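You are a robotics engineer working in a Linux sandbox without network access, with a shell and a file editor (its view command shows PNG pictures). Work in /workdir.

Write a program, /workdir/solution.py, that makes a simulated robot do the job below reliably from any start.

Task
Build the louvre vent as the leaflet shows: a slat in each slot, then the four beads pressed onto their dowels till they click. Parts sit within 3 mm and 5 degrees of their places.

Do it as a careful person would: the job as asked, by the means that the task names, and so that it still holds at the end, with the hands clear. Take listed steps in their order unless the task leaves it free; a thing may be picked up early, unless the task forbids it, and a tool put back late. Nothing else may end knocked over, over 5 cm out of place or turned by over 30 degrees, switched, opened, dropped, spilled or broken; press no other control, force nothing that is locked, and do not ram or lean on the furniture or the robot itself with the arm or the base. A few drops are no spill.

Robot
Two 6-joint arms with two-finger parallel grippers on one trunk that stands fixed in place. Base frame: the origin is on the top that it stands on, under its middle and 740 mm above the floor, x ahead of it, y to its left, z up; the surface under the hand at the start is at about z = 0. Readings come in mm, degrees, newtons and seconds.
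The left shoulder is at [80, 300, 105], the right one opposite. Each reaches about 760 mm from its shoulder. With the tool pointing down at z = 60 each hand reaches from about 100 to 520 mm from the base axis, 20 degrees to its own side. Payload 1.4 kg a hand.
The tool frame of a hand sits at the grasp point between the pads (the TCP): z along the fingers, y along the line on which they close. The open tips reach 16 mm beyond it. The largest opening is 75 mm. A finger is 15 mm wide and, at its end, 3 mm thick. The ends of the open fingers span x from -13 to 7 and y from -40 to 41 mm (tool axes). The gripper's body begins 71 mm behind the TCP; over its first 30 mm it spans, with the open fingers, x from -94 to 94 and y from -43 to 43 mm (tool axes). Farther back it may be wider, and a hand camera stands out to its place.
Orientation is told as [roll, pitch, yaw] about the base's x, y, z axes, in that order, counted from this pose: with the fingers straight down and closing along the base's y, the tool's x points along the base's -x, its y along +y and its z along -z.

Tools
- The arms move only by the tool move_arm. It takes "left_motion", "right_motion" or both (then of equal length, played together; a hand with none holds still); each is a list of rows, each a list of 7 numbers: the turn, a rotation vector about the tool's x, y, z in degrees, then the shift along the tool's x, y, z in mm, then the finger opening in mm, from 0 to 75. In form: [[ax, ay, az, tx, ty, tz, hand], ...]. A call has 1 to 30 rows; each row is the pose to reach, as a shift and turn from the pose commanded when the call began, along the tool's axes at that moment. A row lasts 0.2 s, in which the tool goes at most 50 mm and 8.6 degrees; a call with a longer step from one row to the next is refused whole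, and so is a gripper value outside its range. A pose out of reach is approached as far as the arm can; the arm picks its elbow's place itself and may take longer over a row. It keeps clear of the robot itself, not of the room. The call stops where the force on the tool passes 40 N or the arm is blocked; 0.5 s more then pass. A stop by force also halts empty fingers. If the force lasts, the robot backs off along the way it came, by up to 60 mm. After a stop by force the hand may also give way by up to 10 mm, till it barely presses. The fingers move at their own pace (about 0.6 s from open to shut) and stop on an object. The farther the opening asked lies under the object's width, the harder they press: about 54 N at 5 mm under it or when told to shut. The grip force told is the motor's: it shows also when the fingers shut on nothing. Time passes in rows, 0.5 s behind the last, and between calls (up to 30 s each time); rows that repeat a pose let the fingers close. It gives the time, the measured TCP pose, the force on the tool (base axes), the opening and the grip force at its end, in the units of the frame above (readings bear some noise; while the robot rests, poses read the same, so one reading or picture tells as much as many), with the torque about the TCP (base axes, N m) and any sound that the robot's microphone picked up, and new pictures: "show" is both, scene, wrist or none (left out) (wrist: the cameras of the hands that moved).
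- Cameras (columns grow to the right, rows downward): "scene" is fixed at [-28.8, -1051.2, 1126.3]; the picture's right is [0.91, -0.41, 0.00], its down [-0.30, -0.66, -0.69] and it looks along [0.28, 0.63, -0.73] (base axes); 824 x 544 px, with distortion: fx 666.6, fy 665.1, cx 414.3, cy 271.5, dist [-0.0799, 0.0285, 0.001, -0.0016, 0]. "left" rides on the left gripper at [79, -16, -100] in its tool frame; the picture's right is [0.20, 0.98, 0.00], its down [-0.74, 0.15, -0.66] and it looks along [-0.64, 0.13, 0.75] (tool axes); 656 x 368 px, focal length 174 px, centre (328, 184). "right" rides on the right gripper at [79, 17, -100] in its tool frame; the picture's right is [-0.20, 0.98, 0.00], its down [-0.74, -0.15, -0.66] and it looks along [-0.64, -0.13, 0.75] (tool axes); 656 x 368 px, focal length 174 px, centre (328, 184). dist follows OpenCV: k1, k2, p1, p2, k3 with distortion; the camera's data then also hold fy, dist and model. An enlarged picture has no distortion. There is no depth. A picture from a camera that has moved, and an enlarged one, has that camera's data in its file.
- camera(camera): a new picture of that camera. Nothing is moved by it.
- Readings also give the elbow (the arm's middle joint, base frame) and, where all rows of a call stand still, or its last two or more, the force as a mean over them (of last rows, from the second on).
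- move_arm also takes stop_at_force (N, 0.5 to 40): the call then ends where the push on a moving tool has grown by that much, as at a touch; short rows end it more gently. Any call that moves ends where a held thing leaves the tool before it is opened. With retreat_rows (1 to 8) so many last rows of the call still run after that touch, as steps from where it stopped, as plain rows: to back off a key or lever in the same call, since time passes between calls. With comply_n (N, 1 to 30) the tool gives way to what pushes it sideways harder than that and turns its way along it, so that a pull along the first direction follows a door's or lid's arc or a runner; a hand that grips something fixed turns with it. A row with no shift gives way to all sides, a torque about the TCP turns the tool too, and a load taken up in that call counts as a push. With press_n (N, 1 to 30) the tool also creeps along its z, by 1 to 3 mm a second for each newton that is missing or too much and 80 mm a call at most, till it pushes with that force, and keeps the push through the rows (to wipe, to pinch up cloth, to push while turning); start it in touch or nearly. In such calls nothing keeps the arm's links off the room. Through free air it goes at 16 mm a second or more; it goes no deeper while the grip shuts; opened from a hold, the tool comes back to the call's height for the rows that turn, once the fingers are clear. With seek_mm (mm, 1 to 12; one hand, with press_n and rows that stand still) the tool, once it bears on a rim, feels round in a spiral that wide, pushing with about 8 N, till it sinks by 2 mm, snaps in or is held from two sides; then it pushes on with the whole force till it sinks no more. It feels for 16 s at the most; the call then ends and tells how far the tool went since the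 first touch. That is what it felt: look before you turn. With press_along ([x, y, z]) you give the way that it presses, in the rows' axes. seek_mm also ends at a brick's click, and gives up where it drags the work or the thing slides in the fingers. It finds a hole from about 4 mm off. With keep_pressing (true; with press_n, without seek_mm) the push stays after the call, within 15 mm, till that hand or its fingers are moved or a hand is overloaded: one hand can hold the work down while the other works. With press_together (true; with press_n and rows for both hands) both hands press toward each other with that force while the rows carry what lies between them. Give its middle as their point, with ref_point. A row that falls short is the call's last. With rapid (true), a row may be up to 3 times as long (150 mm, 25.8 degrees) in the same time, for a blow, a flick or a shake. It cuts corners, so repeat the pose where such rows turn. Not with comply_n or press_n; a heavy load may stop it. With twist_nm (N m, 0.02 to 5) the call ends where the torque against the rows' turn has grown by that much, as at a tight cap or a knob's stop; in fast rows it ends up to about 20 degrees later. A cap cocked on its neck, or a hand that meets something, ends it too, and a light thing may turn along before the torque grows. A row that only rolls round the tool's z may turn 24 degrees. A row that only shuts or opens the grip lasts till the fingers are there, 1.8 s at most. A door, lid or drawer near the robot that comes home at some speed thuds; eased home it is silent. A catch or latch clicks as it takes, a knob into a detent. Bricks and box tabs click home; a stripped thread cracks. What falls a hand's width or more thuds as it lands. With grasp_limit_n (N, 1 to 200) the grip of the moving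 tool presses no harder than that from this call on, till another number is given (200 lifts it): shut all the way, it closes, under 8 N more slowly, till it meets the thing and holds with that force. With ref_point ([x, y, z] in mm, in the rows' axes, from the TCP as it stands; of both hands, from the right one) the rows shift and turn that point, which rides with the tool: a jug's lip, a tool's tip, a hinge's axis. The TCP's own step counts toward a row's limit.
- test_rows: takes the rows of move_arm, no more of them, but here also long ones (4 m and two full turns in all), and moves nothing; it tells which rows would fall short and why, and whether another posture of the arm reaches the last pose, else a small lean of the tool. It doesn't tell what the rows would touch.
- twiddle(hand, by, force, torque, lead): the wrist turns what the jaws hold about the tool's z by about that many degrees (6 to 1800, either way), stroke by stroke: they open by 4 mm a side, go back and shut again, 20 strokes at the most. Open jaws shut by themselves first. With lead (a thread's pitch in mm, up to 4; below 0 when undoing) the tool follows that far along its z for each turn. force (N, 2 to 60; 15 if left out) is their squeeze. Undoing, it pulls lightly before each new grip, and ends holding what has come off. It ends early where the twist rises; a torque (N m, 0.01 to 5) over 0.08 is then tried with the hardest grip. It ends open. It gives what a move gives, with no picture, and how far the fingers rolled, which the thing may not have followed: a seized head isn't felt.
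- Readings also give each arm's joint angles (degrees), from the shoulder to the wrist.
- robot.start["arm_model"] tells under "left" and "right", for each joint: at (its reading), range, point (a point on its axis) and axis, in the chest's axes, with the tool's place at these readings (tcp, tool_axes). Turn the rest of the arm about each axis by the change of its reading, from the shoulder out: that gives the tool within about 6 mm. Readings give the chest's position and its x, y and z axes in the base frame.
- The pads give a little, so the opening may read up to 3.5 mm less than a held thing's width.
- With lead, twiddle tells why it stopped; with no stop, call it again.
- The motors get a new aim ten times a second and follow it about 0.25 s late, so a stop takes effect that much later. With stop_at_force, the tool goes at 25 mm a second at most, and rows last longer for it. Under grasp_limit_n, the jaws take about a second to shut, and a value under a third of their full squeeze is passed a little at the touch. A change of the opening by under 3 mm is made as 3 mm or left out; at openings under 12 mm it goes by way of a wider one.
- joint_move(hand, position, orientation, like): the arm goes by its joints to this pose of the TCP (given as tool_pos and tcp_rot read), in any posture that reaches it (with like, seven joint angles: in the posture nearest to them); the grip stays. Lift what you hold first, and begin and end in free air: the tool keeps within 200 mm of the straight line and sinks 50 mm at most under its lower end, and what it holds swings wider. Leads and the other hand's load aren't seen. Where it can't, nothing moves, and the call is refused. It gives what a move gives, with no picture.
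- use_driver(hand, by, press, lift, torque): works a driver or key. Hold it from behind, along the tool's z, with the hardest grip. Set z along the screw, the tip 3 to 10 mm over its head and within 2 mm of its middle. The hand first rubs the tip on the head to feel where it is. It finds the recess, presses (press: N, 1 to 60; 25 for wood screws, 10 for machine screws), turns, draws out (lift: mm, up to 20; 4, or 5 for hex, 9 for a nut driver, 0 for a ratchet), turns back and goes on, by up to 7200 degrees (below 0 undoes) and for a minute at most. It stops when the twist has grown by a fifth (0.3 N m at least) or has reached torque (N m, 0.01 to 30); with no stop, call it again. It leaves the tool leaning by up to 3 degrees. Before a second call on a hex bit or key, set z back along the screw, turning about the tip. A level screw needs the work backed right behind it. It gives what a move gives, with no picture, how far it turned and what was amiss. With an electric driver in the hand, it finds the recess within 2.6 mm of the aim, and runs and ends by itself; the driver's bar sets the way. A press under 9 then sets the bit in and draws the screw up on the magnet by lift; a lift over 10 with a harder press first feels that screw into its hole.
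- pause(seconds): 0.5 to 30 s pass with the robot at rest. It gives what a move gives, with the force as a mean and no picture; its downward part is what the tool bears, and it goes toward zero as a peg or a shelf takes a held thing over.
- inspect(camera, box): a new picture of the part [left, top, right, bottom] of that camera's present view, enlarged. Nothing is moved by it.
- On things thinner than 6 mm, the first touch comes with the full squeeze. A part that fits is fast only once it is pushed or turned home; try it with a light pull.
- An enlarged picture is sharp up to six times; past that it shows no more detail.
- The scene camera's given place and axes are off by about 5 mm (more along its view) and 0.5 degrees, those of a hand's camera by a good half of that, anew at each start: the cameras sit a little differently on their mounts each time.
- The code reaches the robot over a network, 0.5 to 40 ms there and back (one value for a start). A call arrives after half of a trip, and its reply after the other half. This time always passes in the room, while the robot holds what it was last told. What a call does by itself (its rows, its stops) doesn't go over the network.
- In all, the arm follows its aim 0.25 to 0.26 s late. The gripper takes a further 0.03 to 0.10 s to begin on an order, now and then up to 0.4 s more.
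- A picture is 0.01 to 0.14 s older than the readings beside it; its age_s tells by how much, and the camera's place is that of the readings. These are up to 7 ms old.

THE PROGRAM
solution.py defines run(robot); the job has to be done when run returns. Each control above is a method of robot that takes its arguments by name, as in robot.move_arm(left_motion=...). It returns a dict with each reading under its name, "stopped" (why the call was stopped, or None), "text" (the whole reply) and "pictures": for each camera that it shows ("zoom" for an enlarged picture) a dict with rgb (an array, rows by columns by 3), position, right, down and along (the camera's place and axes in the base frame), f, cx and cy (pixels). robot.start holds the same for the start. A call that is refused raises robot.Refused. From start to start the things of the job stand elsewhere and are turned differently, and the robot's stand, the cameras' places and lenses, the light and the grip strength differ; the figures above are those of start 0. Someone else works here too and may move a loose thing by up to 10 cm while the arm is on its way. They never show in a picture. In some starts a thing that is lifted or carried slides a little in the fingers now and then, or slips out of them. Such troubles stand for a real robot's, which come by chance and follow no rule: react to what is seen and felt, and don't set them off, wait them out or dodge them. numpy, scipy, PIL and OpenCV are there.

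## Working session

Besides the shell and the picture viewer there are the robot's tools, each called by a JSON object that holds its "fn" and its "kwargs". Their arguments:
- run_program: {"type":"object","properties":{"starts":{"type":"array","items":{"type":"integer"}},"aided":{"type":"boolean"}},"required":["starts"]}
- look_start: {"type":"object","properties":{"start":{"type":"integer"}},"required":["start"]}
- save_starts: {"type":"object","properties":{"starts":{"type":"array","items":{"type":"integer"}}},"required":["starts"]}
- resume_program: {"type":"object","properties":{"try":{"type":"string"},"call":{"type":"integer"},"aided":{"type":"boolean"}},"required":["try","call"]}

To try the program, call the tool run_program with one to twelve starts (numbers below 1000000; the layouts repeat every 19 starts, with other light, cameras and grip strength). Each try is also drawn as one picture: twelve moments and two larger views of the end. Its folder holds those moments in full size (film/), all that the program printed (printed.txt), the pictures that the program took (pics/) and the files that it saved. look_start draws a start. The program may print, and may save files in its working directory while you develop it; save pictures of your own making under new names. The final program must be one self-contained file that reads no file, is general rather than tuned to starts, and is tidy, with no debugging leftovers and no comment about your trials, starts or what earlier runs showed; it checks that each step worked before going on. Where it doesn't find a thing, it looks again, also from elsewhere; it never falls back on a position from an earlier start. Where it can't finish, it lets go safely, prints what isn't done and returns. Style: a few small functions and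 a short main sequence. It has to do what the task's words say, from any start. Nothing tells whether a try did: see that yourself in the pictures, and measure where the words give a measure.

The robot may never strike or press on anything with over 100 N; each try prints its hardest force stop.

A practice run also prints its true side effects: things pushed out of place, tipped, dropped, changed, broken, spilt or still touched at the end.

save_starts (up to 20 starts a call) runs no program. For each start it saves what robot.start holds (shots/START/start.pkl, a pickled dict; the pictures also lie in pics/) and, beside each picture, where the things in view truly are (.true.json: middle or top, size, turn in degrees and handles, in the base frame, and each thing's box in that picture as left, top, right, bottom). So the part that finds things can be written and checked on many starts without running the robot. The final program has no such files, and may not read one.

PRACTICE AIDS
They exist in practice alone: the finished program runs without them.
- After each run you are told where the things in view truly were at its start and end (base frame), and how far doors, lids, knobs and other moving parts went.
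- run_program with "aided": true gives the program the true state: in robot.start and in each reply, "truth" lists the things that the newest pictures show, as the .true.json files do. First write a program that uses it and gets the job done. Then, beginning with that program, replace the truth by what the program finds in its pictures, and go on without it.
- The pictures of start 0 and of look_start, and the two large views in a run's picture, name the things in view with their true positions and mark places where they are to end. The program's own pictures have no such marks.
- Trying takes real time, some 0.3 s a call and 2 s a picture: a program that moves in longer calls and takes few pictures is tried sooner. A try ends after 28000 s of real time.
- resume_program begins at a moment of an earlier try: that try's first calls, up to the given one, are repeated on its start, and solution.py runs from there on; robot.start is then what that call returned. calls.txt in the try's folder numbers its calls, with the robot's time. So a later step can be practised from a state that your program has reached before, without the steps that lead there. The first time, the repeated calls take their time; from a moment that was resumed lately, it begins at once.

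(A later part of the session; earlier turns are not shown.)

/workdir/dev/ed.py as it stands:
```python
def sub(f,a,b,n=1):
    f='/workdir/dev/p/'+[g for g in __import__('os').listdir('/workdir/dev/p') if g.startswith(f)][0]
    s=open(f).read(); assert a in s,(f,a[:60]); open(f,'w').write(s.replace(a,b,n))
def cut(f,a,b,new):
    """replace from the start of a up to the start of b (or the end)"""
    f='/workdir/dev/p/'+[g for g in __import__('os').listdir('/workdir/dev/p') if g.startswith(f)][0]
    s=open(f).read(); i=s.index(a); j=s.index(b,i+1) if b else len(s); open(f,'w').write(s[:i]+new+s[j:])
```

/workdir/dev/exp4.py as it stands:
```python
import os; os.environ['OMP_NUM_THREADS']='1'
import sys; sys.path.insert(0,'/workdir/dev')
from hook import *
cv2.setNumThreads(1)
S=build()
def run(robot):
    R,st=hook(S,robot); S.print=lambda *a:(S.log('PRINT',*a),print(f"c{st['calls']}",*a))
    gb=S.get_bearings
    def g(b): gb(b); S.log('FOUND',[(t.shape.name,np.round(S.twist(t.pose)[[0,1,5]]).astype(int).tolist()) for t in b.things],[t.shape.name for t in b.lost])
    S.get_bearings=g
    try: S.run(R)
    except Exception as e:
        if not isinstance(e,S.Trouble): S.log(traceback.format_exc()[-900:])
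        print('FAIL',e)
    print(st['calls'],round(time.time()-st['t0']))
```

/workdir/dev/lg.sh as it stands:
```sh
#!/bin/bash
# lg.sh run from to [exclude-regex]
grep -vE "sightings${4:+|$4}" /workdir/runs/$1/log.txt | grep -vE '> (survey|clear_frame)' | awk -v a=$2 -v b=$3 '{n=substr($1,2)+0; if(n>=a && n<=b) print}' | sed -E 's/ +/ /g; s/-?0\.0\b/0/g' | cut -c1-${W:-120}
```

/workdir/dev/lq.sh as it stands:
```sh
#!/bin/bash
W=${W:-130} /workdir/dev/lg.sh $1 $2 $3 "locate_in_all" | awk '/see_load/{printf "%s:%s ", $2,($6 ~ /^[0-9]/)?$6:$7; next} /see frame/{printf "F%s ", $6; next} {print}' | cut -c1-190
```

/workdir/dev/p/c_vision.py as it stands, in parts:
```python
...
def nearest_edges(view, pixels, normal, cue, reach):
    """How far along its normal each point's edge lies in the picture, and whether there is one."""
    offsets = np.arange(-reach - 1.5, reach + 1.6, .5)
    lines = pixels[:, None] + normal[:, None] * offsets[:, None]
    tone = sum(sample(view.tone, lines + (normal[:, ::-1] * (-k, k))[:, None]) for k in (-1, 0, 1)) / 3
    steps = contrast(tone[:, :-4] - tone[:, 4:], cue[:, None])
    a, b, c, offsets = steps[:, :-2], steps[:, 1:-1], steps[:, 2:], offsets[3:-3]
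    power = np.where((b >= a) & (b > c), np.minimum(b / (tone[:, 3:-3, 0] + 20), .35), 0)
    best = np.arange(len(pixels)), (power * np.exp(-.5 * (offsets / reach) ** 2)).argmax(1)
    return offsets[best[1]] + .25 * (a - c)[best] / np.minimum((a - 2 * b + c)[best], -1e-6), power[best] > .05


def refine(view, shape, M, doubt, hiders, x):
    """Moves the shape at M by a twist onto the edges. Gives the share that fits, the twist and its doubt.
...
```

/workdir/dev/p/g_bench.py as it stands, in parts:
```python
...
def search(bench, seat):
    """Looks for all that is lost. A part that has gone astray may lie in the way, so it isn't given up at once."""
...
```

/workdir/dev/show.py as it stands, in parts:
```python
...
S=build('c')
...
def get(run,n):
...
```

```bash
cd /workdir/dev; cat > /tmp/e.py <<'E'
from ed import *
sub('c','''    best = np.arange(len(pixels)), (power * np.exp(-.5 * (offsets / reach) ** 2)).argmax(1)
    return offsets[best[1]] + .25 * (a - c)[best] / np.minimum((a - 2 * b + c)[best], -1e-6), power[best] > .05''',
'''    best = np.arange(len(pixels)), (power * np.exp(-.5 * (offsets / reach) ** 2)).argmax(1)
    halo = .17 * (cue[:, 2] > 0)  # evening out the redness widens a blurred outline
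    return offsets[best[1]] + .25 * (a - c)[best] / np.minimum((a - 2 * b + c)[best], -1e-6) - halo, power[best] > .05''')
E
PYTHONPATH=.:$PYTHONPATH python3 /tmp/e.py; cat > /tmp/e.py <<'E'
import os; os.environ['OMP_NUM_THREADS']='1'
from show import *
import re,collections,copy
cv2.setNumThreads(1)
for run in sorted(os.listdir('/workdir/runs')):
    if run[:3] not in('026','025'): continue
    bad=[]
    for l in open(f'/workdir/runs/{run}/log.txt'):
        m=re.search(r'L(\d+) p(\d+) (see_load) (long bead|short bead) (\d\.\d+)',l)
        if not m or float(m[5])<.65: continue
        v,sh,M,doubt,hid,(s0,x0,_)=get(run,m[1]); a=S.refine(v,sh,M,doubt,hid,x0)
        if a[0]<.55: bad.append((int(m[1]),round(float(a[0]),2)))
    print(run,len(bad),bad[:5])
E
PYTHONPATH=.:$PYTHONPATH python3 /tmp/e.py; cat mock.py | head -70
```

```text
025_start37 21 [(760, 0.31), (761, 0.5), (762, 0.41), (775, 0.26), (776, 0.4)]
025_start38 0 []
025_start40 0 []
025_start44 0 []
026_start56 0 []
026_start57 0 []
026_start58 1 [(761, 0.53)]
026_start59 0 []
026_start60 0 []
026_start62 106 [(443, 0.19), (444, 0.17), (445, 0.17), (446, 0.16), (447, 0.22)]
026_start63 0 []
026_start64 0 []
026_start65 0 []
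026_start66 0 []
026_start67 0 []
026_start70 0 []
"""Kinematic dry run of the planners on true or random layouts."""
from feas import *
import feas
def dry(b,verbose=False):
    st=dict(n=0,ho=0,msgs=[],cost=[])
    def play(self,postures,gap=None,**o):
        self.gap=self.gap if gap is None else gap; self.q=self.aim=self.motors=np.array(postures[-1]); st['n']+=1
        self.opening=self.gap if self.gap else (self.width if hasattr(self,'width') else 0)
        if self.load: self.load.pose=self.tool()@self.grip
        return dict(stopped=None)
    S.FRICTION=S.PLAY=np.zeros(6); S.Arm.play=play; S.Arm.view=lambda *a:None; S.Arm.see=lambda *a,**k:1; S.Arm.see_load=lambda *a:True
    if not hasattr(S,'_ci'): S._ci,S._ho=S.close_in,S.hand_over
    def close_in(bench,arm,source,part,grip): arm.width=width_in(part.shape,grip); S._ci(bench,arm,source,part,grip)
    def ho(*a): st['ho']+=1; return S._ho(*a)
    def dh(arm,seat): arm.slide(hand_at(seat,arm.grip,*seat.stages[-1])); st['cost'].append((arm.side[0],int(round(np.degrees(np.arcsin(arm.grip[0,2])))),int(round(-arm.grip[0,3])))); return True
    def drive(bench,part,seat,clicks):
        arm=min(bench.arms, key=lambda arm: norm((arm.tool() - seat.pose)[:3, 3]))
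        look_at(bench,arm,seat.pose[:3,3],(0,0,0),75)
        if seat.shape is not SLAT: press(bench,seat.pose@along(EZ,7),1,25)
    S.close_in,S.hand_over,S.drops_home,S.drive_home=close_in,ho,dh,drive
    S.print=lambda *a: st['msgs'].append(' '.join(map(str,a)))
    for a in b.arms: a.opening=a.gap=50; a.__dict__.pop('width',0)
    k=-1
    try:
        for k,seat in enumerate(seats_in(b.frame.pose)): fill(b,seat)
        k=13
    except Trouble as e: st['msgs'].append('FAILED '+str(e))
    wind_up(b)
    return k,st
def shuffle(b,rng,d=100):
    for t in b.loose:
        for _ in range(50):
            if (abs(apply(inv(b.frame.pose),t.pose[:3,3]))<(65,165,30)).all(): break
            u=rng.normal(size=2); M=pose((*(u/norm(u)*rng.uniform(0,d)),0))@t.pose@about(EZ,rng.uniform(-20,20)); P=apply(M,t.shape.edges['at'][::3])
            if clearance(P,FIXTURES[1:]+[s for o in b.things if o is not t for s in o.solids])>25 and P[:,0].min()>100 and P[:,0].max()<690 and min(norm(M[:2,3]-(60,300)),norm(M[:2,3]-(60,-300)))<545: t.pose=M; break
if __name__=='__main__':
    for i in map(int,sys.argv[1:]):
        t0=time.time(); rng=np.random.default_rng(i); b=world(i,rng)
        if i>=19: shuffle(b,rng)
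        k,st=dry(b); c=collections.Counter(st['cost'])
        print(i,k,'ho',st['ho'],f'{time.time()-t0:.0f}s',dict(c),dict(collections.Counter(st['msgs'])),[(t.shape.name,twist(t.pose)[[0,1,5]].round().tolist()) for t in b.loose if t.parts()] if k<13 else '',flush=True)
```

```bash
cd /workdir/dev; python3 show.py 025_start37 760 761 775 776; grep -n "TROUBLE\|PRINT" ../runs/025_start37/log.txt | head -20; grep -n "L75[89] \|L76[0-3] \|L77[4-7] " ../runs/025_start37/log.txt;  (python3 mock.py 5 & python3 mock.py 18; wait)
```

```text
78:c86    PRINT DROP slat travel offer [ 311. -336.  107.]
79:c87    !! TROUBLE offer the slat slipped out of the fingers
80:c87   PRINT Trying again: the slat slipped out of the fingers
127:c94    PRINT found slat [   1.  -18. -102.] z 4.0 up [-0. -1.  0.] hunt
170:c156     PRINT DROP slat slide slot_in [ 268. -237.   52.]
171:c157     !! TROUBLE slot_in the slat slipped out of the fingers
172:c158   PRINT Trying again: the slat slipped out of the fingers
219:c165    PRINT found slat [  4.  23. -33.] z 20.0 up [-0.   0.6  0.8] hunt
266:c231     PRINT DROP slat slide slot_in [ 265. -169.   56.]
267:c232     !! TROUBLE slot_in the slat slipped out of the fingers
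268:c233   PRINT Trying again: the slat slipped out of the fingers
315:c240    PRINT found slat [  8.  23. -36.] z 20.0 up [-0.   0.6  0.8] hunt
413:c419     PRINT DROP slat slide slot_in [268. -66.  54.]
414:c420     !! TROUBLE slot_in the slat slipped out of the fingers
415:c421   PRINT Trying again: the slat slipped out of the fingers
462:c428    PRINT found slat [  2.  22. -34.] z 20.0 up [-0.   0.6  0.8] hunt
473:c442    PRINT DROP slat slide take [229. 262.  69.]
474:c443    !! TROUBLE take the slat slipped out of the fingers
475:c443   PRINT Trying again: the slat slipped out of the fingers
522:c450    PRINT found slat [ -0.  -1. -43.] z 26.0 up [ 0. -0.  1.] hunt
855:c821    L758 p213 see short bead 0.62 0.2 -0.7 -0.1 0.0 -0.4 0.1
856:c832    L759 p214 see_load short bead 0.51 0.1 0.2 0.0 -0.2 -0.0 -0.2
857:c832    L760 p214 see_load short bead 0.84 0.8 0.3 2.1 -0.4 4.8 -0.3
858:c832    L761 p214 see_load short bead 0.85 0.8 0.3 2.7 -0.3 4.1 -0.3
861:c834    L762 p215 see_load short bead 0.83 0.5 0.0 0.4 -0.1 0.1 -0.0
862:c837    L763 p216 see short bead 0.69 -3.3 -0.0 -0.2 0.1 -1.1 0.2
876:c860    L774 p222 see short bead 0.77 -0.1 0.2 0.1 -0.1 -0.0 0.1
877:c869    L775 p223 see_load short bead 0.76 -1.3 -0.3 0.9 -0.1 0.4 0.2
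878:c869    L776 p223 see_load short bead 0.81 -2.0 -0.2 1.0 -0.0 0.8 0.1
881:c871    L777 p224 see_load short bead 0.81 0.2 -0.0 -0.1 0.1 -0.1 -0.1
5 13 ho 3 26s {('r', -20, -2): 1, ('r', -10, -1): 4, ('r', 0, 0): 4} {} 
18 13 ho 4 31s {('r', 0, 0): 8, ('r', 10, 1): 1} {} 
```

View /workdir/v/a.png

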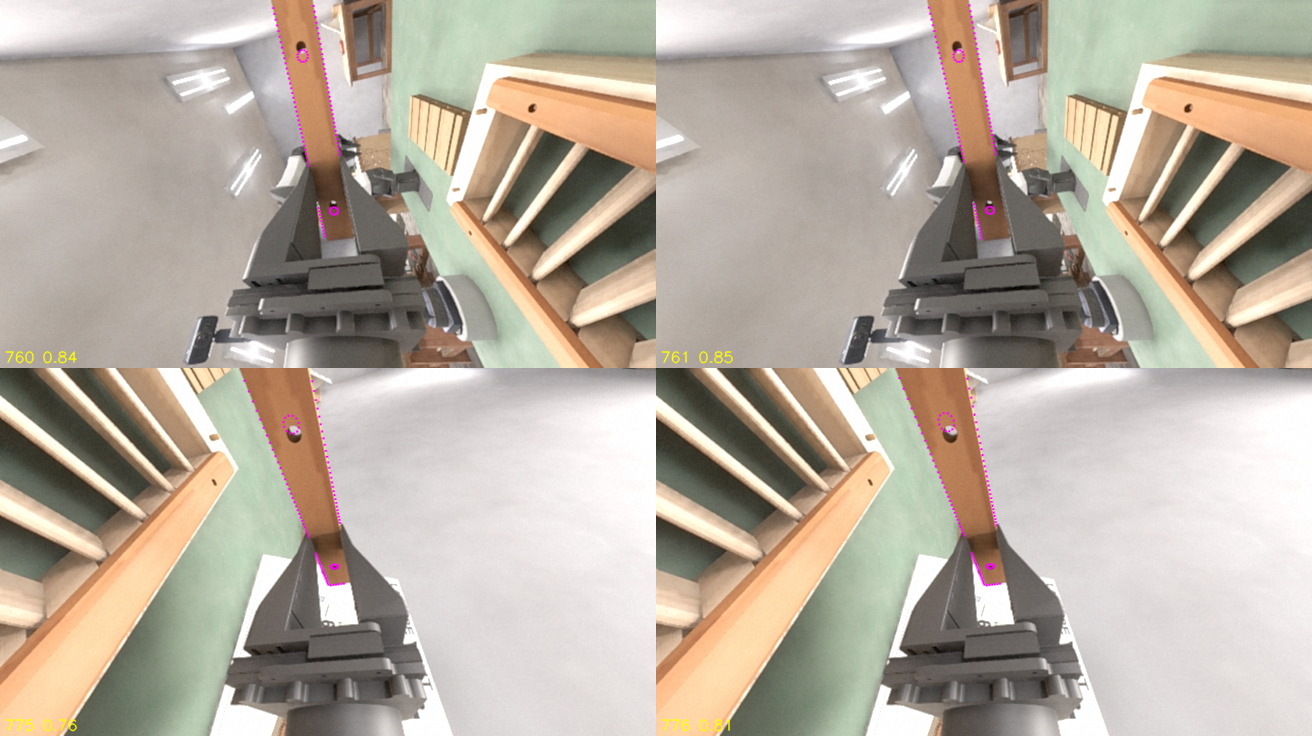

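```bash
cd /workdir; df -h . | tail -1; rm -rf runs/031_* runs/032_* runs/029_*; du -sh runs; cat solution.py; cp -r dev/p dev/p_033
```

```text
/dev/vda        252G   11G   71G  13% /
8.5G	runs
exec(open('/workdir/dev/exp4.py').read())
```

{"fn": "run_program", "kwargs": {"starts": [73,75,77,78,80,81,82,83,85,86,87,88]}}

```text
start 73: the program ran to its end; ended at 1373 s after 705 calls; force stops 0; side effects: none; picture: runs/033_start73/film.png
truly, at the start (base frame, mm): louvre slat middle [267.0, 374.0, 28.0], turned -95.0 degrees; louvre slat middle [264.0, 333.0, 28.0], turned -95.0 degrees; louvre slat middle [260.0, 291.0, 28.0], turned -95.0 degrees; louvre slat middle [256.0, 249.0, 28.0], turned -95.0 degrees; louvre slat middle [252.0, 207.0, 28.0], turned -95.0 degrees; louvre slat middle [186.0, -339.0, 28.0], turned -70.0 degrees; louvre slat middle [200.0, -379.0, 28.0], turned -70.0 degrees; louvre slat middle [214.0, -418.0, 28.0], turned -70.0 degrees; louvre slat middle [229.0, -458.0, 28.0], turned -70.0 degrees; long bead middle [435.0, 33.0, 6.0], turned -89.0 degrees; short bead middle [384.0, 455.0, 6.0], turned -68.0 degrees; long bead middle [487.0, -39.0, 6.0], turned -91.0 degrees; short bead middle [449.0, -390.0, 6.0], turned -51.0 degrees; slat holder middle [260.0, 291.0, 11.0], turned -95.0 degrees; slat holder middle [207.0, -398.0, 11.0], turned -70.0 degrees; leaflet middle [616.0, -80.0, 133.0], turned -90.0 degrees
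truly, at the end (base frame, mm): louvre slat middle [285.0, 54.0, 20.0], turned 90.0 degrees; louvre slat middle [285.0, 20.0, 20.0], turned 90.0 degrees; louvre slat middle [285.0, -14.0, 20.0], turned 90.0 degrees; louvre slat middle [285.0, -48.0, 20.0], turned 90.0 degrees; louvre slat middle [285.0, -82.0, 20.0], turned 90.0 degrees; louvre slat middle [285.0, 88.0, 20.0], turned 90.0 degrees; louvre slat middle [285.0, -184.0, 20.0], turned -90.0 degrees; louvre slat middle [285.0, -150.0, 20.0], turned -90.0 degrees; louvre slat middle [285.0, -116.0, 20.0], turned -90.0 degrees; long bead middle [361.0, -50.0, 46.0], turned -90.0 degrees; short bead middle [285.0, 127.0, 46.0], turned -90.0 degrees; long bead middle [208.0, -50.0, 46.0], turned -90.0 degrees; short bead middle [285.0, -227.0, 46.0], turned -90.0 degrees; slat holder middle [209.0, -403.0, 11.0], turned -69.0 degrees; slat holder middle [260.0, 289.0, 11.0], turned -96.0 degrees
c433 Trying again: the holder is not where it was
705 2206

start 75: the program ran to its end; ended at 1162 s after 627 calls; force stops 0; side effects: none; picture: runs/033_start75/film.png
truly, at the start (base frame, mm): louvre slat middle [244.0, 317.0, 28.0], turned -85.0 degrees; louvre slat middle [248.0, 276.0, 28.0], turned -85.0 degrees; louvre slat middle [251.0, 234.0, 28.0], turned -85.0 degrees; louvre slat middle [255.0, 192.0, 28.0], turned -85.0 degrees; louvre slat middle [258.0, 150.0, 28.0], turned -85.0 degrees; louvre slat middle [285.0, -383.0, 28.0], turned -86.0 degrees; louvre slat middle [288.0, -425.0, 28.0], turned -86.0 degrees; louvre slat middle [291.0, -466.0, 28.0], turned -86.0 degrees; louvre slat middle [294.0, -508.0, 28.0], turned -86.0 degrees; long bead middle [433.0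, -143.0, 6.0], turned -92.0 degrees; short bead middle [461.0, 172.0, 6.0], turned 121.0 degrees; long bead middle [483.0, -100.0, 6.0], turned -90.0 degrees; short bead middle [508.0, -406.0, 6.0], turned -82.0 degrees; slat holder middle [290.0, -445.0, 11.0], turned -86.0 degrees; slat holder middle [251.0, 234.0, 11.0], turned -85.0 degrees
truly, at the end (base frame, mm): louvre slat middle [284.0, 38.0, 20.0], turned 90.0 degrees; louvre slat middle [285.0, 4.0, 20.0], turned 90.0 degrees; louvre slat middle [285.0, -30.0, 20.0], turned 90.0 degrees; louvre slat middle [285.0, -64.0, 20.0], turned 90.0 degrees; louvre slat middle [285.0, -98.0, 20.0], turned 90.0 degrees; louvre slat middle [285.0, -234.0, 20.0], turned -90.0 degrees; louvre slat middle [285.0, -200.0, 20.0], turned -90.0 degrees; louvre slat middle [285.0, -166.0, 20.0], turned -90.0 degrees; louvre slat middle [285.0, -132.0, 20.0], turned -90.0 degrees; long bead middle [361.0, -100.0, 46.0], turned -90.0 degrees; short bead middle [285.0, 77.0, 46.0], turned 90.0 degrees; long bead middle [209.0, -100.0, 46.0], turned -90.0 degrees; short bead middle [285.0, -277.0, 46.0], turned -90.0 degrees; slat holder middle [290.0, -447.0, 11.0], turned -86.0 degrees; slat holder middle [251.0, 233.0, 11.0], turned -85.0 degrees
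627 1975

start 77: the program ran to its end; ended at 1686 s after 863 calls; force stops 0; side effects: none; picture: runs/033_start77/film.png
truly, at the start (base frame, mm): louvre slat middle [233.0, 278.0, 28.0], turned -96.0 degrees; louvre slat middle [228.0, 236.0, 28.0], turned -96.0 degrees; louvre slat middle [224.0, 194.0, 28.0], turned -96.0 degrees; louvre slat middle [219.0, 152.0, 28.0], turned -96.0 degrees; louvre slat middle [214.0, 111.0, 28.0], turned -96.0 degrees; louvre slat middle [129.0, -451.0, 28.0], turned -79.0 degrees; louvre slat middle [137.0, -492.0, 28.0], turned -79.0 degrees; louvre slat middle [144.0, -533.0, 28.0], turned -79.0 degrees; louvre slat middle [152.0, -575.0, 28.0], turned -79.0 degrees; long bead middle [351.0, -5.0, 6.0], turned -89.0 degrees; short bead middle [437.0, 268.0, 6.0], turned 0.0 degrees; long bead middle [418.0, -200.0, 6.0], turned -94.0 degrees; short bead middle [321.0, -597.0, 6.0], turned 7.0 degrees; leaflet middle [567.0, -248.0, 133.0], turned -92.0 degrees; slat holder middle [224.0, 194.0, 11.0], turned -96.0 degrees; slat holder middle [140.0, -513.0, 11.0], turned -79.0 degrees
truly, at the end (base frame, mm): louvre slat middle [235.0, -12.0, 20.0], turned -90.0 degrees; louvre slat middle [235.0, -46.0, 20.0], turned -90.0 degrees; louvre slat middle [235.0, -80.0, 20.0], turned -90.0 degrees; louvre slat middle [235.0, -114.0, 20.0], turned 90.0 degrees; louvre slat middle [235.0, -148.0, 20.0], turned 90.0 degrees; louvre slat middle [235.0, -284.0, 20.0], turned -90.0 degrees; louvre slat middle [235.0, -250.0, 20.0], turned -90.0 degrees; louvre slat middle [235.0, -216.0, 20.0], turned 90.0 degrees; louvre slat middle [235.0, -182.0, 20.0], turned 90.0 degrees; long bead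 middle [158.0, -150.0, 46.0], turned -90.0 degrees; short bead middle [235.0, 27.0, 46.0], turned 90.0 degrees; long bead middle [312.0, -150.0, 46.0], turned -90.0 degrees; short bead middle [235.0, -327.0, 46.0], turned 90.0 degrees; slat holder middle [141.0, -515.0, 11.0], turned -80.0 degrees; slat holder middle [224.0, 195.0, 11.0], turned -96.0 degrees
c401 Trying again: the slat didn't go in
c466 Trying again: the slat didn't go in
c521 Trying again: the slat didn't go in
863 2810

start 78: the program ran to its end; ended at 1430 s after 739 calls; force stops 0; side effects: none; picture: runs/033_start78/film.png
truly, at the start (base frame, mm): louvre slat middle [256.0, 434.0, 28.0], turned -101.0 degrees; louvre slat middle [248.0, 393.0, 28.0], turned -101.0 degrees; louvre slat middle [240.0, 351.0, 28.0], turned -101.0 degrees; louvre slat middle [232.0, 310.0, 28.0], turned -101.0 degrees; louvre slat middle [224.0, 269.0, 28.0], turned -101.0 degrees; louvre slat middle [302.0, -302.0, 28.0], turned -126.0 degrees; louvre slat middle [278.0, -335.0, 28.0], turned -126.0 degrees; louvre slat middle [253.0, -369.0, 28.0], turned -126.0 degrees; louvre slat middle [228.0, -403.0, 28.0], turned -126.0 degrees; long bead middle [431.0, -56.0, 6.0], turned -90.0 degrees; short bead middle [389.0, 539.0, 6.0], turned -72.0 degrees; long bead middle [478.0, -14.0, 6.0], turned -88.0 degrees; short bead middle [515.0, -343.0, 6.0], turned 61.0 degrees; slat holder middle [265.0, -352.0, 11.0], turned -126.0 degrees; slat holder middle [240.0, 351.0, 11.0], turned -101.0 degrees; leaflet middle [618.0, -1.0, 133.0], turned -89.0 degrees
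truly, at the end (base frame, mm): louvre slat middle [285.0, 70.0, 20.0], turned 90.0 degrees; louvre slat middle [285.0, 36.0, 20.0], turned 90.0 degrees; louvre slat middle [285.0, 2.0, 20.0], turned 90.0 degrees; louvre slat middle [285.0, 138.0, 20.0], turned 90.0 degrees; louvre slat middle [285.0, 104.0, 20.0], turned 90.0 degrees; louvre slat middle [285.0, -134.0, 20.0], turned -90.0 degrees; louvre slat middle [285.0, -100.0, 20.0], turned -90.0 degrees; louvre slat middle [285.0, -66.0, 20.0], turned -90.0 degrees; louvre slat middle [285.0, -32.0, 20.0], turned -90.0 degrees; long bead middle [362.0, 0.0, 46.0], turned -90.0 degrees; short bead middle [285.0, 177.0, 46.0], turned -90.0 degrees; long bead middle [209.0, 0.0, 46.0], turned -90.0 degrees; short bead middle [285.0, -177.0, 46.0], turned 90.0 degrees; slat holder middle [240.0, 353.0, 11.0], turned -101.0 degrees; slat holder middle [266.0, -351.0, 11.0], turned -127.0 degrees
739 2351

start 80: the program ran to its end; ended at 1541 s after 781 calls; force stops 0; side effects: none; picture: runs/033_start80/film.png
truly, at the start (base frame, mm): louvre slat middle [196.0, 356.0, 28.0], turned -96.0 degrees; louvre slat middle [192.0, 315.0, 28.0], turned -96.0 degrees; louvre slat middle [188.0, 273.0, 28.0], turned -96.0 degrees; louvre slat middle [180.0, 189.0, 28.0], turned -96.0 degrees; louvre slat middle [245.0, -408.0, 28.0], turned -107.0 degrees; louvre slat middle [233.0, -448.0, 28.0], turned -107.0 degrees; louvre slat middle [221.0, -488.0, 28.0], turned -107.0 degrees; louvre slat middle [209.0, -529.0, 28.0], turned -107.0 degrees; long bead middle [433.0, -102.0, 6.0], turned -89.0 degrees; short bead middle [513.0, 283.0, 6.0], turned 147.0 degrees; long bead middle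 [484.0, -95.0, 6.0], turned -90.0 degrees; short bead middle [413.0, -444.0, 6.0], turned 127.0 degrees; slat holder middle [188.0, 273.0, 11.0], turned -96.0 degrees; slat holder middle [227.0, -468.0, 11.0], turned -107.0 degrees; leaflet middle [616.0, -123.0, 133.0], turned -92.0 degrees
truly, at the end (base frame, mm): louvre slat middle [285.0, -30.0, 20.0], turned 90.0 degrees; louvre slat middle [285.0, 38.0, 20.0], turned -90.0 degrees; louvre slat middle [285.0, 4.0, 20.0], turned -90.0 degrees; louvre slat middle [285.0, -64.0, 20.0], turned -90.0 degrees; louvre slat middle [285.0, -98.0, 20.0], turned 90.0 degrees; louvre slat middle [285.0, -234.0, 20.0], turned -90.0 degrees; louvre slat middle [285.0, -200.0, 20.0], turned -90.0 degrees; louvre slat middle [285.0, -166.0, 20.0], turned -90.0 degrees; louvre slat middle [285.0, -132.0, 20.0], turned -90.0 degrees; long bead middle [361.0, -100.0, 46.0], turned -90.0 degrees; short bead middle [285.0, 77.0, 46.0], turned 90.0 degrees; long bead middle [209.0, -100.0, 46.0], turned -90.0 degrees; short bead middle [285.0, -277.0, 46.0], turned 90.0 degrees; slat holder middle [226.0, -472.0, 11.0], turned -107.0 degrees; slat holder middle [188.0, 271.0, 11.0], turned -96.0 degrees
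c345 Trying again: the slat didn't go in
781 2499

start 81: the program ran to its end; ended at 1254 s after 655 calls; force stops 0; side effects: none; picture: runs/033_start81/film.png
truly, at the start (base frame, mm): louvre slat middle [335.0, 222.0, 28.0], turned -106.0 degrees; louvre slat middle [323.0, 182.0, 28.0], turned -106.0 degrees; louvre slat middle [312.0, 141.0, 28.0], turned -106.0 degrees; louvre slat middle [300.0, 101.0, 28.0], turned -106.0 degrees; louvre slat middle [289.0, 61.0, 28.0], turned -106.0 degrees; louvre slat middle [177.0, -521.0, 28.0], turned -63.0 degrees; louvre slat middle [196.0, -558.0, 28.0], turned -63.0 degrees; louvre slat middle [215.0, -595.0, 28.0], turned -63.0 degrees; louvre slat middle [234.0, -633.0, 28.0], turned -63.0 degrees; long bead middle [475.0, -151.0, 6.0], turned -94.0 degrees; short bead middle [550.0, 173.0, 6.0], turned -137.0 degrees; long bead middle [533.0, -250.0, 6.0], turned -90.0 degrees; short bead middle [505.0, -569.0, 6.0], turned 72.0 degrees; slat holder middle [312.0, 141.0, 11.0], turned -106.0 degrees; leaflet middle [665.0, -260.0, 133.0], turned -91.0 degrees; slat holder middle [205.0, -577.0, 11.0], turned -63.0 degrees
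truly, at the end (base frame, mm): louvre slat middle [335.0, -112.0, 20.0], turned 90.0 degrees; louvre slat middle [335.0, -146.0, 20.0], turned 90.0 degrees; louvre slat middle [335.0, -180.0, 20.0], turned 90.0 degrees; louvre slat middle [335.0, -214.0, 20.0], turned -90.0 degrees; louvre slat middle [335.0, -282.0, 20.0], turned -90.0 degrees; louvre slat middle [335.0, -384.0, 20.0], turned -90.0 degrees; louvre slat middle [335.0, -350.0, 20.0], turned -90.0 degrees; louvre slat middle [335.0, -316.0, 20.0], turned -90.0 degrees; louvre slat middle [335.0, -248.0, 20.0], turned -90.0 degrees; long bead middle [412.0, -250.0, 46.0], turned -90.0 degrees; short bead middle [335.0, -73.0, 46.0], turned -90.0 degrees; long bead middle [258.0, -250.0, 46.0], turned -90.0 degrees; short bead middle [335.0, -427.0, 46.0], turned 90.0 degrees; slat holder middle [207.0, -579.0, 11.0], turned -63.0 degrees
c187 Trying again: the holder is not where it was
655 2046

start 82: the program ran to its end; ended at 1293 s after 679 calls; force stops 1, the hardest at 40 N; side effects: none; picture: runs/033_start82/film.png
truly, at the start (base frame, mm): louvre slat middle [245.0, 679.0, 28.0], turned -74.0 degrees; louvre slat middle [257.0, 639.0, 28.0], turned -74.0 degrees; louvre slat middle [269.0, 599.0, 28.0], turned -74.0 degrees; louvre slat middle [280.0, 558.0, 28.0], turned -74.0 degrees; louvre slat middle [292.0, 518.0, 28.0], turned -74.0 degrees; louvre slat middle [188.0, -29.0, 28.0], turned -84.0 degrees; louvre slat middle [193.0, -71.0, 28.0], turned -84.0 degrees; louvre slat middle [197.0, -112.0, 28.0], turned -84.0 degrees; louvre slat middle [202.0, -154.0, 28.0], turned -84.0 degrees; long bead middle [466.0, 192.0, 6.0], turned 93.0 degrees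; short bead middle [534.0, 551.0, 6.0], turned -82.0 degrees; long bead middle [533.0, 250.0, 6.0], turned -90.0 degrees; short bead middle [444.0, -90.0, 6.0], turned 149.0 degrees; leaflet middle [666.0, 247.0, 133.0], turned -91.0 degrees; slat holder middle [195.0, -92.0, 11.0], turned -84.0 degrees; slat holder middle [269.0, 599.0, 11.0], turned -74.0 degrees
truly, at the end (base frame, mm): louvre slat middle [335.0, 388.0, 20.0], turned -90.0 degrees; louvre slat middle [335.0, 354.0, 20.0], turned -90.0 degrees; louvre slat middle [335.0, 320.0, 20.0], turned -90.0 degrees; louvre slat middle [335.0, 286.0, 20.0], turned -90.0 degrees; louvre slat middle [336.0, 252.0, 20.0], turned -90.0 degrees; louvre slat middle [335.0, 116.0, 20.0], turned -90.0 degrees; louvre slat middle [335.0, 150.0, 20.0], turned -90.0 degrees; louvre slat middle [335.0, 184.0, 20.0], turned -90.0 degrees; louvre slat middle [335.0, 218.0, 20.0], turned -90.0 degrees; long bead middle [411.0, 250.0, 46.0], turned 90.0 degrees; short bead middle [335.0, 427.0, 46.0], turned -90.0 degrees; long bead middle [258.0, 250.0, 46.0], turned -90.0 degrees; short bead middle [335.0, 73.0, 46.0], turned 90.0 degrees; slat holder middle [268.0, 600.0, 11.0], turned -73.0 degrees
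c490 Trying again: the short bead lies beside its seat
c502 Trying again: the short bead lies beside its seat
c544 Trying again: the short bead lies beside its seat
c552 Trying again: the short bead lies beside its seat
c589 Trying again: the short bead doesn't go home
679 2030

start 83: the program ran to its end; ended at 1199 s after 640 calls; force stops 0; side effects: none; picture: runs/033_start83/film.png
truly, at the start (base frame, mm): louvre slat middle [306.0, 394.0, 28.0], turned -100.0 degrees; louvre slat middle [299.0, 352.0, 28.0], turned -100.0 degrees; louvre slat middle [292.0, 311.0, 28.0], turned -100.0 degrees; louvre slat middle [285.0, 269.0, 28.0], turned -100.0 degrees; louvre slat middle [277.0, 228.0, 28.0], turned -100.0 degrees; louvre slat middle [265.0, -310.0, 28.0], turned -115.0 degrees; louvre slat middle [247.0, -348.0, 28.0], turned -115.0 degrees; louvre slat middle [229.0, -386.0, 28.0], turned -115.0 degrees; louvre slat middle [211.0, -424.0, 28.0], turned -115.0 degrees; long bead middle [484.0, -53.0, 6.0], turned -93.0 degrees; short bead middle [466.0, 206.0, 6.0], turned -85.0 degrees; long bead middle [535.0, -51.0, 6.0], turned -90.0 degrees; short bead middle [438.0, -382.0, 6.0], turned -105.0 degrees; slat holder middle [292.0, 311.0, 11.0], turned -100.0 degrees; slat holder middle [238.0, -367.0, 11.0], turned -115.0 degrees; leaflet middle [665.0, -48.0, 133.0], turned -90.0 degrees
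truly, at the end (base frame, mm): louvre slat middle [335.0, 88.0, 20.0], turned 90.0 degrees; louvre slat middle [335.0, 54.0, 20.0], turned 90.0 degrees; louvre slat middle [335.0, 20.0, 20.0], turned 90.0 degrees; louvre slat middle [335.0, -14.0, 20.0], turned 90.0 degrees; louvre slat middle [335.0, -48.0, 20.0], turned 90.0 degrees; louvre slat middle [335.0, -184.0, 20.0], turned -90.0 degrees; louvre slat middle [335.0, -150.0, 20.0], turned -90.0 degrees; louvre slat middle [335.0, -116.0, 20.0], turned -90.0 degrees; louvre slat middle [335.0, -82.0, 20.0], turned -90.0 degrees; long bead middle [411.0, -50.0, 46.0], turned -90.0 degrees; short bead middle [335.0, 127.0, 46.0], turned -90.0 degrees; long bead middle [259.0, -50.0, 46.0], turned -90.0 degrees; short bead middle [335.0, -227.0, 46.0], turned -90.0 degrees; slat holder middle [238.0, -367.0, 11.0], turned -115.0 degrees; slat holder middle [292.0, 311.0, 11.0], turned -100.0 degrees
640 2016

start 85: the program ran to its end; ended at 1228 s after 667 calls; force stops 0; side effects: none; picture: runs/033_start85/film.png
truly, at the start (base frame, mm): louvre slat middle [299.0, 420.0, 28.0], turned -101.0 degrees; louvre slat middle [292.0, 379.0, 28.0], turned -101.0 degrees; louvre slat middle [284.0, 337.0, 28.0], turned -101.0 degrees; louvre slat middle [276.0, 296.0, 28.0], turned -101.0 degrees; louvre slat middle [268.0, 255.0, 28.0], turned -101.0 degrees; louvre slat middle [245.0, -345.0, 28.0], turned -99.0 degrees; louvre slat middle [238.0, -386.0, 28.0], turned -99.0 degrees; louvre slat middle [231.0, -428.0, 28.0], turned -99.0 degrees; louvre slat middle [224.0, -469.0, 28.0], turned -99.0 degrees; long bead middle [481.0, -30.0, 6.0], turned -91.0 degrees; short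 bead middle [462.0, 295.0, 6.0], turned -60.0 degrees; long bead middle [532.0, -111.0, 6.0], turned -91.0 degrees; short bead middle [503.0, -354.0, 6.0], turned 119.0 degrees; slat holder middle [284.0, 337.0, 11.0], turned -101.0 degrees; slat holder middle [234.0, -407.0, 11.0], turned -99.0 degrees; leaflet middle [666.0, -51.0, 133.0], turned -89.0 degrees
truly, at the end (base frame, mm): louvre slat middle [335.0, 88.0, 20.0], turned 90.0 degrees; louvre slat middle [334.0, 54.0, 20.0], turned 90.0 degrees; louvre slat middle [335.0, 20.0, 20.0], turned 90.0 degrees; louvre slat middle [335.0, -14.0, 20.0], turned 90.0 degrees; louvre slat middle [335.0, -48.0, 20.0], turned 90.0 degrees; louvre slat middle [335.0, -184.0, 20.0], turned -90.0 degrees; louvre slat middle [334.0, -150.0, 20.0], turned -90.0 degrees; louvre slat middle [335.0, -116.0, 20.0], turned -90.0 degrees; louvre slat middle [335.0, -82.0, 20.0], turned -90.0 degrees; long bead middle [411.0, -50.0, 46.0], turned -90.0 degrees; short bead middle [335.0, 127.0, 46.0], turned -90.0 degrees; long bead middle [259.0, -50.0, 46.0], turned -90.0 degrees; short bead middle [335.0, -227.0, 46.0], turned 90.0 degrees; slat holder middle [234.0, -408.0, 11.0], turned -99.0 degrees; slat holder middle [284.0, 338.0, 11.0], turned -101.0 degrees
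667 2065

start 86: the program ran to its end; ended at 1245 s after 665 calls; force stops 0; side effects: none; picture: runs/033_start86/film.png
truly, at the start (base frame, mm): louvre slat middle [246.0, 388.0, 28.0], turned -65.0 degrees; louvre slat middle [263.0, 349.0, 28.0], turned -65.0 degrees; louvre slat middle [281.0, 311.0, 28.0], turned -65.0 degrees; louvre slat middle [299.0, 273.0, 28.0], turned -65.0 degrees; louvre slat middle [317.0, 235.0, 28.0], turned -65.0 degrees; louvre slat middle [259.0, -343.0, 28.0], turned -104.0 degrees; louvre slat middle [248.0, -383.0, 28.0], turned -104.0 degrees; louvre slat middle [238.0, -424.0, 28.0], turned -104.0 degrees; louvre slat middle [228.0, -465.0, 28.0], turned -104.0 degrees; long bead middle [475.0, -71.0, 6.0], turned -96.0 degrees; short bead middle [469.0, 304.0, 6.0], turned 30.0 degrees; long bead middle [533.0, -50.0, 6.0], turned -90.0 degrees; short bead middle [576.0, -342.0, 6.0], turned -103.0 degrees; slat holder middle [243.0, -404.0, 11.0], turned -104.0 degrees; slat holder middle [281.0, 311.0, 11.0], turned -65.0 degrees; leaflet middle [663.0, -54.0, 133.0], turned -89.0 degrees
truly, at the end (base frame, mm): louvre slat middle [335.0, 88.0, 20.0], turned 90.0 degrees; louvre slat middle [335.0, 54.0, 20.0], turned 90.0 degrees; louvre slat middle [335.0, 20.0, 20.0], turned 90.0 degrees; louvre slat middle [335.0, -14.0, 20.0], turned 90.0 degrees; louvre slat middle [335.0, -48.0, 20.0], turned 90.0 degrees; louvre slat middle [335.0, -184.0, 20.0], turned -90.0 degrees; louvre slat middle [335.0, -150.0, 20.0], turned -90.0 degrees; louvre slat middle [335.0, -116.0, 20.0], turned -90.0 degrees; louvre slat middle [335.0, -82.0, 20.0], turned -90.0 degrees; long bead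 middle [411.0, -50.0, 46.0], turned -90.0 degrees; short bead middle [335.0, 127.0, 46.0], turned 90.0 degrees; long bead middle [259.0, -50.0, 46.0], turned -90.0 degrees; short bead middle [335.0, -227.0, 46.0], turned -90.0 degrees; slat holder middle [243.0, -405.0, 11.0], turned -104.0 degrees; slat holder middle [282.0, 311.0, 11.0], turned -65.0 degrees
665 2245

start 87: the program ran to its end; ended at 1352 s after 698 calls; force stops 0; side effects: none; picture: runs/033_start87/film.png
truly, at the start (base frame, mm): louvre slat middle [225.0, 303.0, 28.0], turned -77.0 degrees; louvre slat middle [234.0, 262.0, 28.0], turned -77.0 degrees; louvre slat middle [243.0, 221.0, 28.0], turned -77.0 degrees; louvre slat middle [252.0, 180.0, 28.0], turned -77.0 degrees; louvre slat middle [261.0, 139.0, 28.0], turned -77.0 degrees; louvre slat middle [198.0, -337.0, 28.0], turned -100.0 degrees; louvre slat middle [190.0, -378.0, 28.0], turned -100.0 degrees; louvre slat middle [182.0, -419.0, 28.0], turned -100.0 degrees; louvre slat middle [175.0, -461.0, 28.0], turned -100.0 degrees; long bead middle [480.0, 4.0, 6.0], turned -89.0 degrees; short bead middle [206.0, 397.0, 6.0], turned 90.0 degrees; long bead middle [533.0, -100.0, 6.0], turned -90.0 degrees; short bead middle [413.0, -442.0, 6.0], turned -20.0 degrees; slat holder middle [243.0, 221.0, 11.0], turned -77.0 degrees; slat holder middle [186.0, -399.0, 11.0], turned -100.0 degrees; leaflet middle [668.0, -94.0, 133.0], turned -90.0 degrees
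truly, at the end (base frame, mm): louvre slat middle [335.0, -30.0, 20.0], turned 90.0 degrees; louvre slat middle [335.0, -64.0, 20.0], turned 90.0 degrees; louvre slat middle [335.0, -98.0, 20.0], turned 90.0 degrees; louvre slat middle [335.0, -132.0, 20.0], turned -90.0 degrees; louvre slat middle [335.0, -166.0, 20.0], turned -90.0 degrees; louvre slat middle [335.0, 4.0, 20.0], turned -90.0 degrees; louvre slat middle [335.0, 38.0, 20.0], turned -90.0 degrees; louvre slat middle [335.0, -234.0, 20.0], turned -90.0 degrees; louvre slat middle [336.0, -200.0, 20.0], turned -90.0 degrees; long bead middle [412.0, -100.0, 46.0], turned -90.0 degrees; short bead middle [335.0, 77.0, 46.0], turned 90.0 degrees; long bead middle [259.0, -100.0, 46.0], turned -90.0 degrees; short bead middle [335.0, -277.0, 46.0], turned 90.0 degrees; slat holder middle [186.0, -400.0, 11.0], turned -100.0 degrees; slat holder middle [243.0, 222.0, 11.0], turned -77.0 degrees
698 2400

start 88: the program ran to its end; ended at 1038 s after 598 calls; force stops 0; side effects: none; picture: runs/033_start88/film.png
truly, at the start (base frame, mm): louvre slat middle [234.0, 227.0, 28.0], turned -82.0 degrees; louvre slat middle [240.0, 186.0, 28.0], turned -82.0 degrees; louvre slat middle [246.0, 144.0, 28.0], turned -82.0 degrees; louvre slat middle [252.0, 103.0, 28.0], turned -82.0 degrees; louvre slat middle [258.0, 61.0, 28.0], turned -82.0 degrees; louvre slat middle [274.0, -480.0, 28.0], turned -107.0 degrees; louvre slat middle [262.0, -520.0, 28.0], turned -107.0 degrees; louvre slat middle [250.0, -560.0, 28.0], turned -107.0 degrees; louvre slat middle [238.0, -601.0, 28.0], turned -107.0 degrees; long bead middle [425.0, -164.0, 6.0], turned -94.0 degrees; short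 bead middle [270.0, 331.0, 6.0], turned 81.0 degrees; long bead middle [483.0, -216.0, 6.0], turned -90.0 degrees; short bead middle [517.0, -470.0, 6.0], turned -101.0 degrees; leaflet middle [620.0, -206.0, 133.0], turned -89.0 degrees; slat holder middle [246.0, 144.0, 11.0], turned -82.0 degrees; slat holder middle [256.0, -540.0, 11.0], turned -107.0 degrees
truly, at the end (base frame, mm): louvre slat middle [286.0, -62.0, 20.0], turned 90.0 degrees; louvre slat middle [284.0, -96.0, 20.0], turned 90.0 degrees; louvre slat middle [285.0, -130.0, 20.0], turned 90.0 degrees; louvre slat middle [285.0, -164.0, 20.0], turned -90.0 degrees; louvre slat middle [285.0, -198.0, 20.0], turned -90.0 degrees; louvre slat middle [286.0, -334.0, 20.0], turned -90.0 degrees; louvre slat middle [285.0, -300.0, 20.0], turned -90.0 degrees; louvre slat middle [285.0, -266.0, 20.0], turned -90.0 degrees; louvre slat middle [285.0, -232.0, 20.0], turned -90.0 degrees; long bead middle [361.0, -200.0, 46.0], turned -90.0 degrees; short bead middle [285.0, -23.0, 46.0], turned 90.0 degrees; long bead middle [208.0, -200.0, 46.0], turned -90.0 degrees; short bead middle [285.0, -377.0, 46.0], turned -90.0 degrees; slat holder middle [255.0, -542.0, 11.0], turned -106.0 degrees; slat holder middle [246.0, 146.0, 11.0], turned -81.0 degrees
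598 1740
```

```bash
cd /workdir/dev; ./lq.sh 033_start82 465 625 | cut -c1-200
```

```text
L221:0.94 c465 > offer right seat short bead@[347, 65, 46] t1203
L222:0.72 L223:0.73 F0.82 c467 = misfit [[-0.3,-0.3],[1.3,1.3],[0.2,-0.4]]
c467 > peg_on right seat short bead@[347, 65, 46] t1215
L225:0.93 F0.83 c472 = misfit [[-0.1,-0.1],[-0.8,-1.0],[0,-0.2]]
L227:0.89 F0.77 c475 = misfit [[0.7,0.7],[0.1,0.1],[0.2,0.6]]
L229:0.83 F0.73 c486 = misfit [[-0.2,-0.2],[0.5,0.3],[-0.9,-1.0]]
c488 > drive_home short bead@[347, 66, 49] seat short bead@[347, 65, 46] 2 t1260
F0.87 c490 L232 p116 see short bead 0.72 -0.1 0 1.7 -0.3 1.7 0.1
c490 = misfit [[-0.3,-0.3],[-0.2,0.1],[5.8,1.7]]
c490 !! TROUBLE drive_home the short bead lies beside its seat
c490 PRINT Trying again: the short bead lies beside its seat
c490 > hunt short bead@[347, 65, 50] [347, 65, 50, 0, 2, 0] [347, 65, 46, 0, 0, 0] t1264
F0.81 F0.82 F0.76 c500 > drive_home short bead@[347, 65, 47] seat short bead@[347, 65, 46] 2 t1319
F0.86 c502 L309 p120 see short bead 0.71 0.2 0.6 0.9 -0.3 1.8 0
c502 = misfit [[0,0],[0.5,0.6],[5.1,0.6]]
c502 !! TROUBLE drive_home the short bead lies beside its seat
c502 PRINT Trying again: the short bead lies beside its seat
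c502 > hunt short bead@[347, 66, 49] [347, 66, 49, 0, 2, 0] [347, 65, 46, 0, 0, 0] t1336
F0.77 F0.81 F0.76 c509 > drive_home short bead@[347, 65, 47] seat short bead@[347, 65, 46] 2 t1381
F0.87 c511 L386 p124 see short bead 0.70 0 0.6 -0.3 0.1 1.1 0
c511 = misfit [[-0.1,-0.1],[0.6,0.6],[3.0,0.4]]
c511 > press [347, 65, 53, 0, 0, 0] 1 25 t1397
F0.84 c518 STOP stopped in row 16 (left hand): the force on the tool changed by as much as was asked; the commanded pose now l
c518 TXT heard: snap
F0.88 c521 L389 p126 see short bead 0.72 0.3 0.5 1.5 -0.1 0.3 0.1
c521 = misfit [[0.3,0.3],[0.4,0.5],[3.9,3.2]]
c521 > press [347, 65, 53, 0, 0, 0] 1 32 t1419
F0.75 c528 STOP stopped in row 18 (left hand): the force on the tool changed by as much as was asked; the commanded pose now l
F0.87 c532 L392 p128 see short bead 0.76 0.2 0.5 -0.6 -0.4 1.5 0.1
c532 = misfit [[0.1,0],[0.4,0.6],[3.3,-0.5]]
c532 > press [347, 65, 53, 0, 0, 0] 1 38 t1452
F0.84 c540 STOP stopped in row 20 (left hand): the force on the tool changed by as much as was asked; the commanded pose now l
F0.88 c544 L395 p130 see short bead 0.70 0.3 0.5 3.0 -0.1 -0.6 0.1
c544 = misfit [[0.4,0.4],[0.3,0.6],[4.3,5.7]]
c544 !! TROUBLE drive_home the short bead lies beside its seat
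c544 PRINT Trying again: the short bead lies beside its seat
c544 > hunt short bead@[347, 66, 51] [347, 66, 51, 0, -1, 0] [347, 65, 46, 0, 0, 0] t1493
F0.81 F0.77 F0.78 c550 > drive_home short bead@[347, 66, 46] seat short bead@[347, 65, 46] 2 t1539
F0.88 c552 L472 p134 see short bead 0.68 0.3 0.4 2.8 -0.1 -0.4 0.1
c552 = misfit [[0.4,0.4],[0.3,0.5],[4.3,5.3]]
c552 !! TROUBLE drive_home the short bead lies beside its seat
c552 PRINT Trying again: the short bead lies beside its seat
c552 > hunt short bead@[347, 66, 51] [347, 66, 51, 0, 0, 0] [347, 65, 46, 0, 0, 0] t1561
F0.79 F0.76 F0.85 c558 > drive_home short bead@[347, 66, 46] seat short bead@[347, 65, 46] 2 t1610
F0.86 c560 L549 p138 see short bead 0.76 0.2 0.6 -0.6 -0.2 1.5 0.2
c560 = misfit [[0,0],[0.4,0.7],[3.3,-0.5]]
c560 > press [347, 65, 53, 0, 0, 0] 1 25 t1634
F0.81 c567 STOP stopped in row 14 (left hand): the force on the tool changed by as much as was asked; the commanded pose now l
F0.86 c570 L552 p140 see short bead 0.77 0.1 0.7 -0.5 -0.4 1.6 0.2
c570 = misfit [[0,-0.1],[0.4,0.8],[3.4,-0.5]]
c570 > press [347, 65, 53, 0, 0, 0] 1 32 t1667
F0.75 c577 STOP stopped in row 18 (left hand): the force on the tool changed by as much as was asked; the commanded pose now l
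F0.83 c580 L555 p142 see short bead 0.78 0.2 0.7 -0.8 0.1 1.4 0.1
c580 = misfit [[0,0],[0.6,0.8],[2.9,-0.4]]
c580 > press [347, 65, 53, 0, 0, 0] 1 38 t1700
F0.88 c586 STOP stopped in row 19 (left hand): the force on the tool changed by as much as was asked; the commanded pose now l
F0.88 c589 L558 p144 see short bead 0.75 0.3 0.6 -0.8 -0.3 1.5 0.1
c589 = misfit [[0.1,0.1],[0.4,0.6],[3.1,-0.7]]
c589 !! TROUBLE drive_home the short bead doesn't go home
c589 PRINT Trying again: the short bead doesn't go home
c589 > hunt short bead@[347, 66, 47] [347, 66, 47, 0, 2, 0] [347, 65, 46, 0, 0, 0] t1728
F0.82 F0.77 F0.81 c595 > drive_home short bead@[347, 66, 45] seat short bead@[347, 65, 46] 2 t1773
F0.87 c597 L635 p148 see short bead 0.73 0.3 0.5 -0.8 -0.2 1.4 0.1
c597 = misfit [[0.1,0.1],[0.4,0.6],[2.9,-0.5]]
c597 > press [347, 65, 53, 0, 0, 0] 1 25 t1796
F0.89 c603 STOP stopped in row 13 (left hand): the force on the tool changed by as much as was asked; the commanded pose now l
F0.88 c606 L638 p150 see short bead 0.75 0.2 0.7 -0.6 -0.2 1.7 0.2
c606 = misfit [[0.1,0],[0.5,0.9],[3.5,-0.7]]
c606 > press [347, 65, 53, 0, 0, 0] 1 32 t1825
F0.78 c613 STOP stopped in row 19 (left hand): the force on the tool changed by as much as was asked; the commanded pose now l
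F0.88 c616 L641 p152 see short bead 0.74 0.2 0.6 -0.2 -0.4 1.4 0.1
c616 = misfit [[0.1,0],[0.4,0.6],[3.5,0]]
c616 > press [347, 65, 53, 0, 0, 0] 1 38 t1856
F0.92 c622 STOP stopped in row 19 (left hand): the force on the tool passed its limit at 40 N (the readings are from after the
F0.84 c625 L644 p154 see short bead 0.75 0.2 0.5 -2.9 -0.1 0.3 0.1
c625 = misfit [[0.2,0.2],[0.4,0.7],[-0.5,-1.2]]
c625 > fill seat short bead@[347, 419, 46] t1884
c625 > take seat short bead@[347, 419, 46] t1884
c625 = plan_pick left short bead@[548, 546, 6] short bead@[548, 546, 6] [-1, 0, 14, 0, -160, 0]
```

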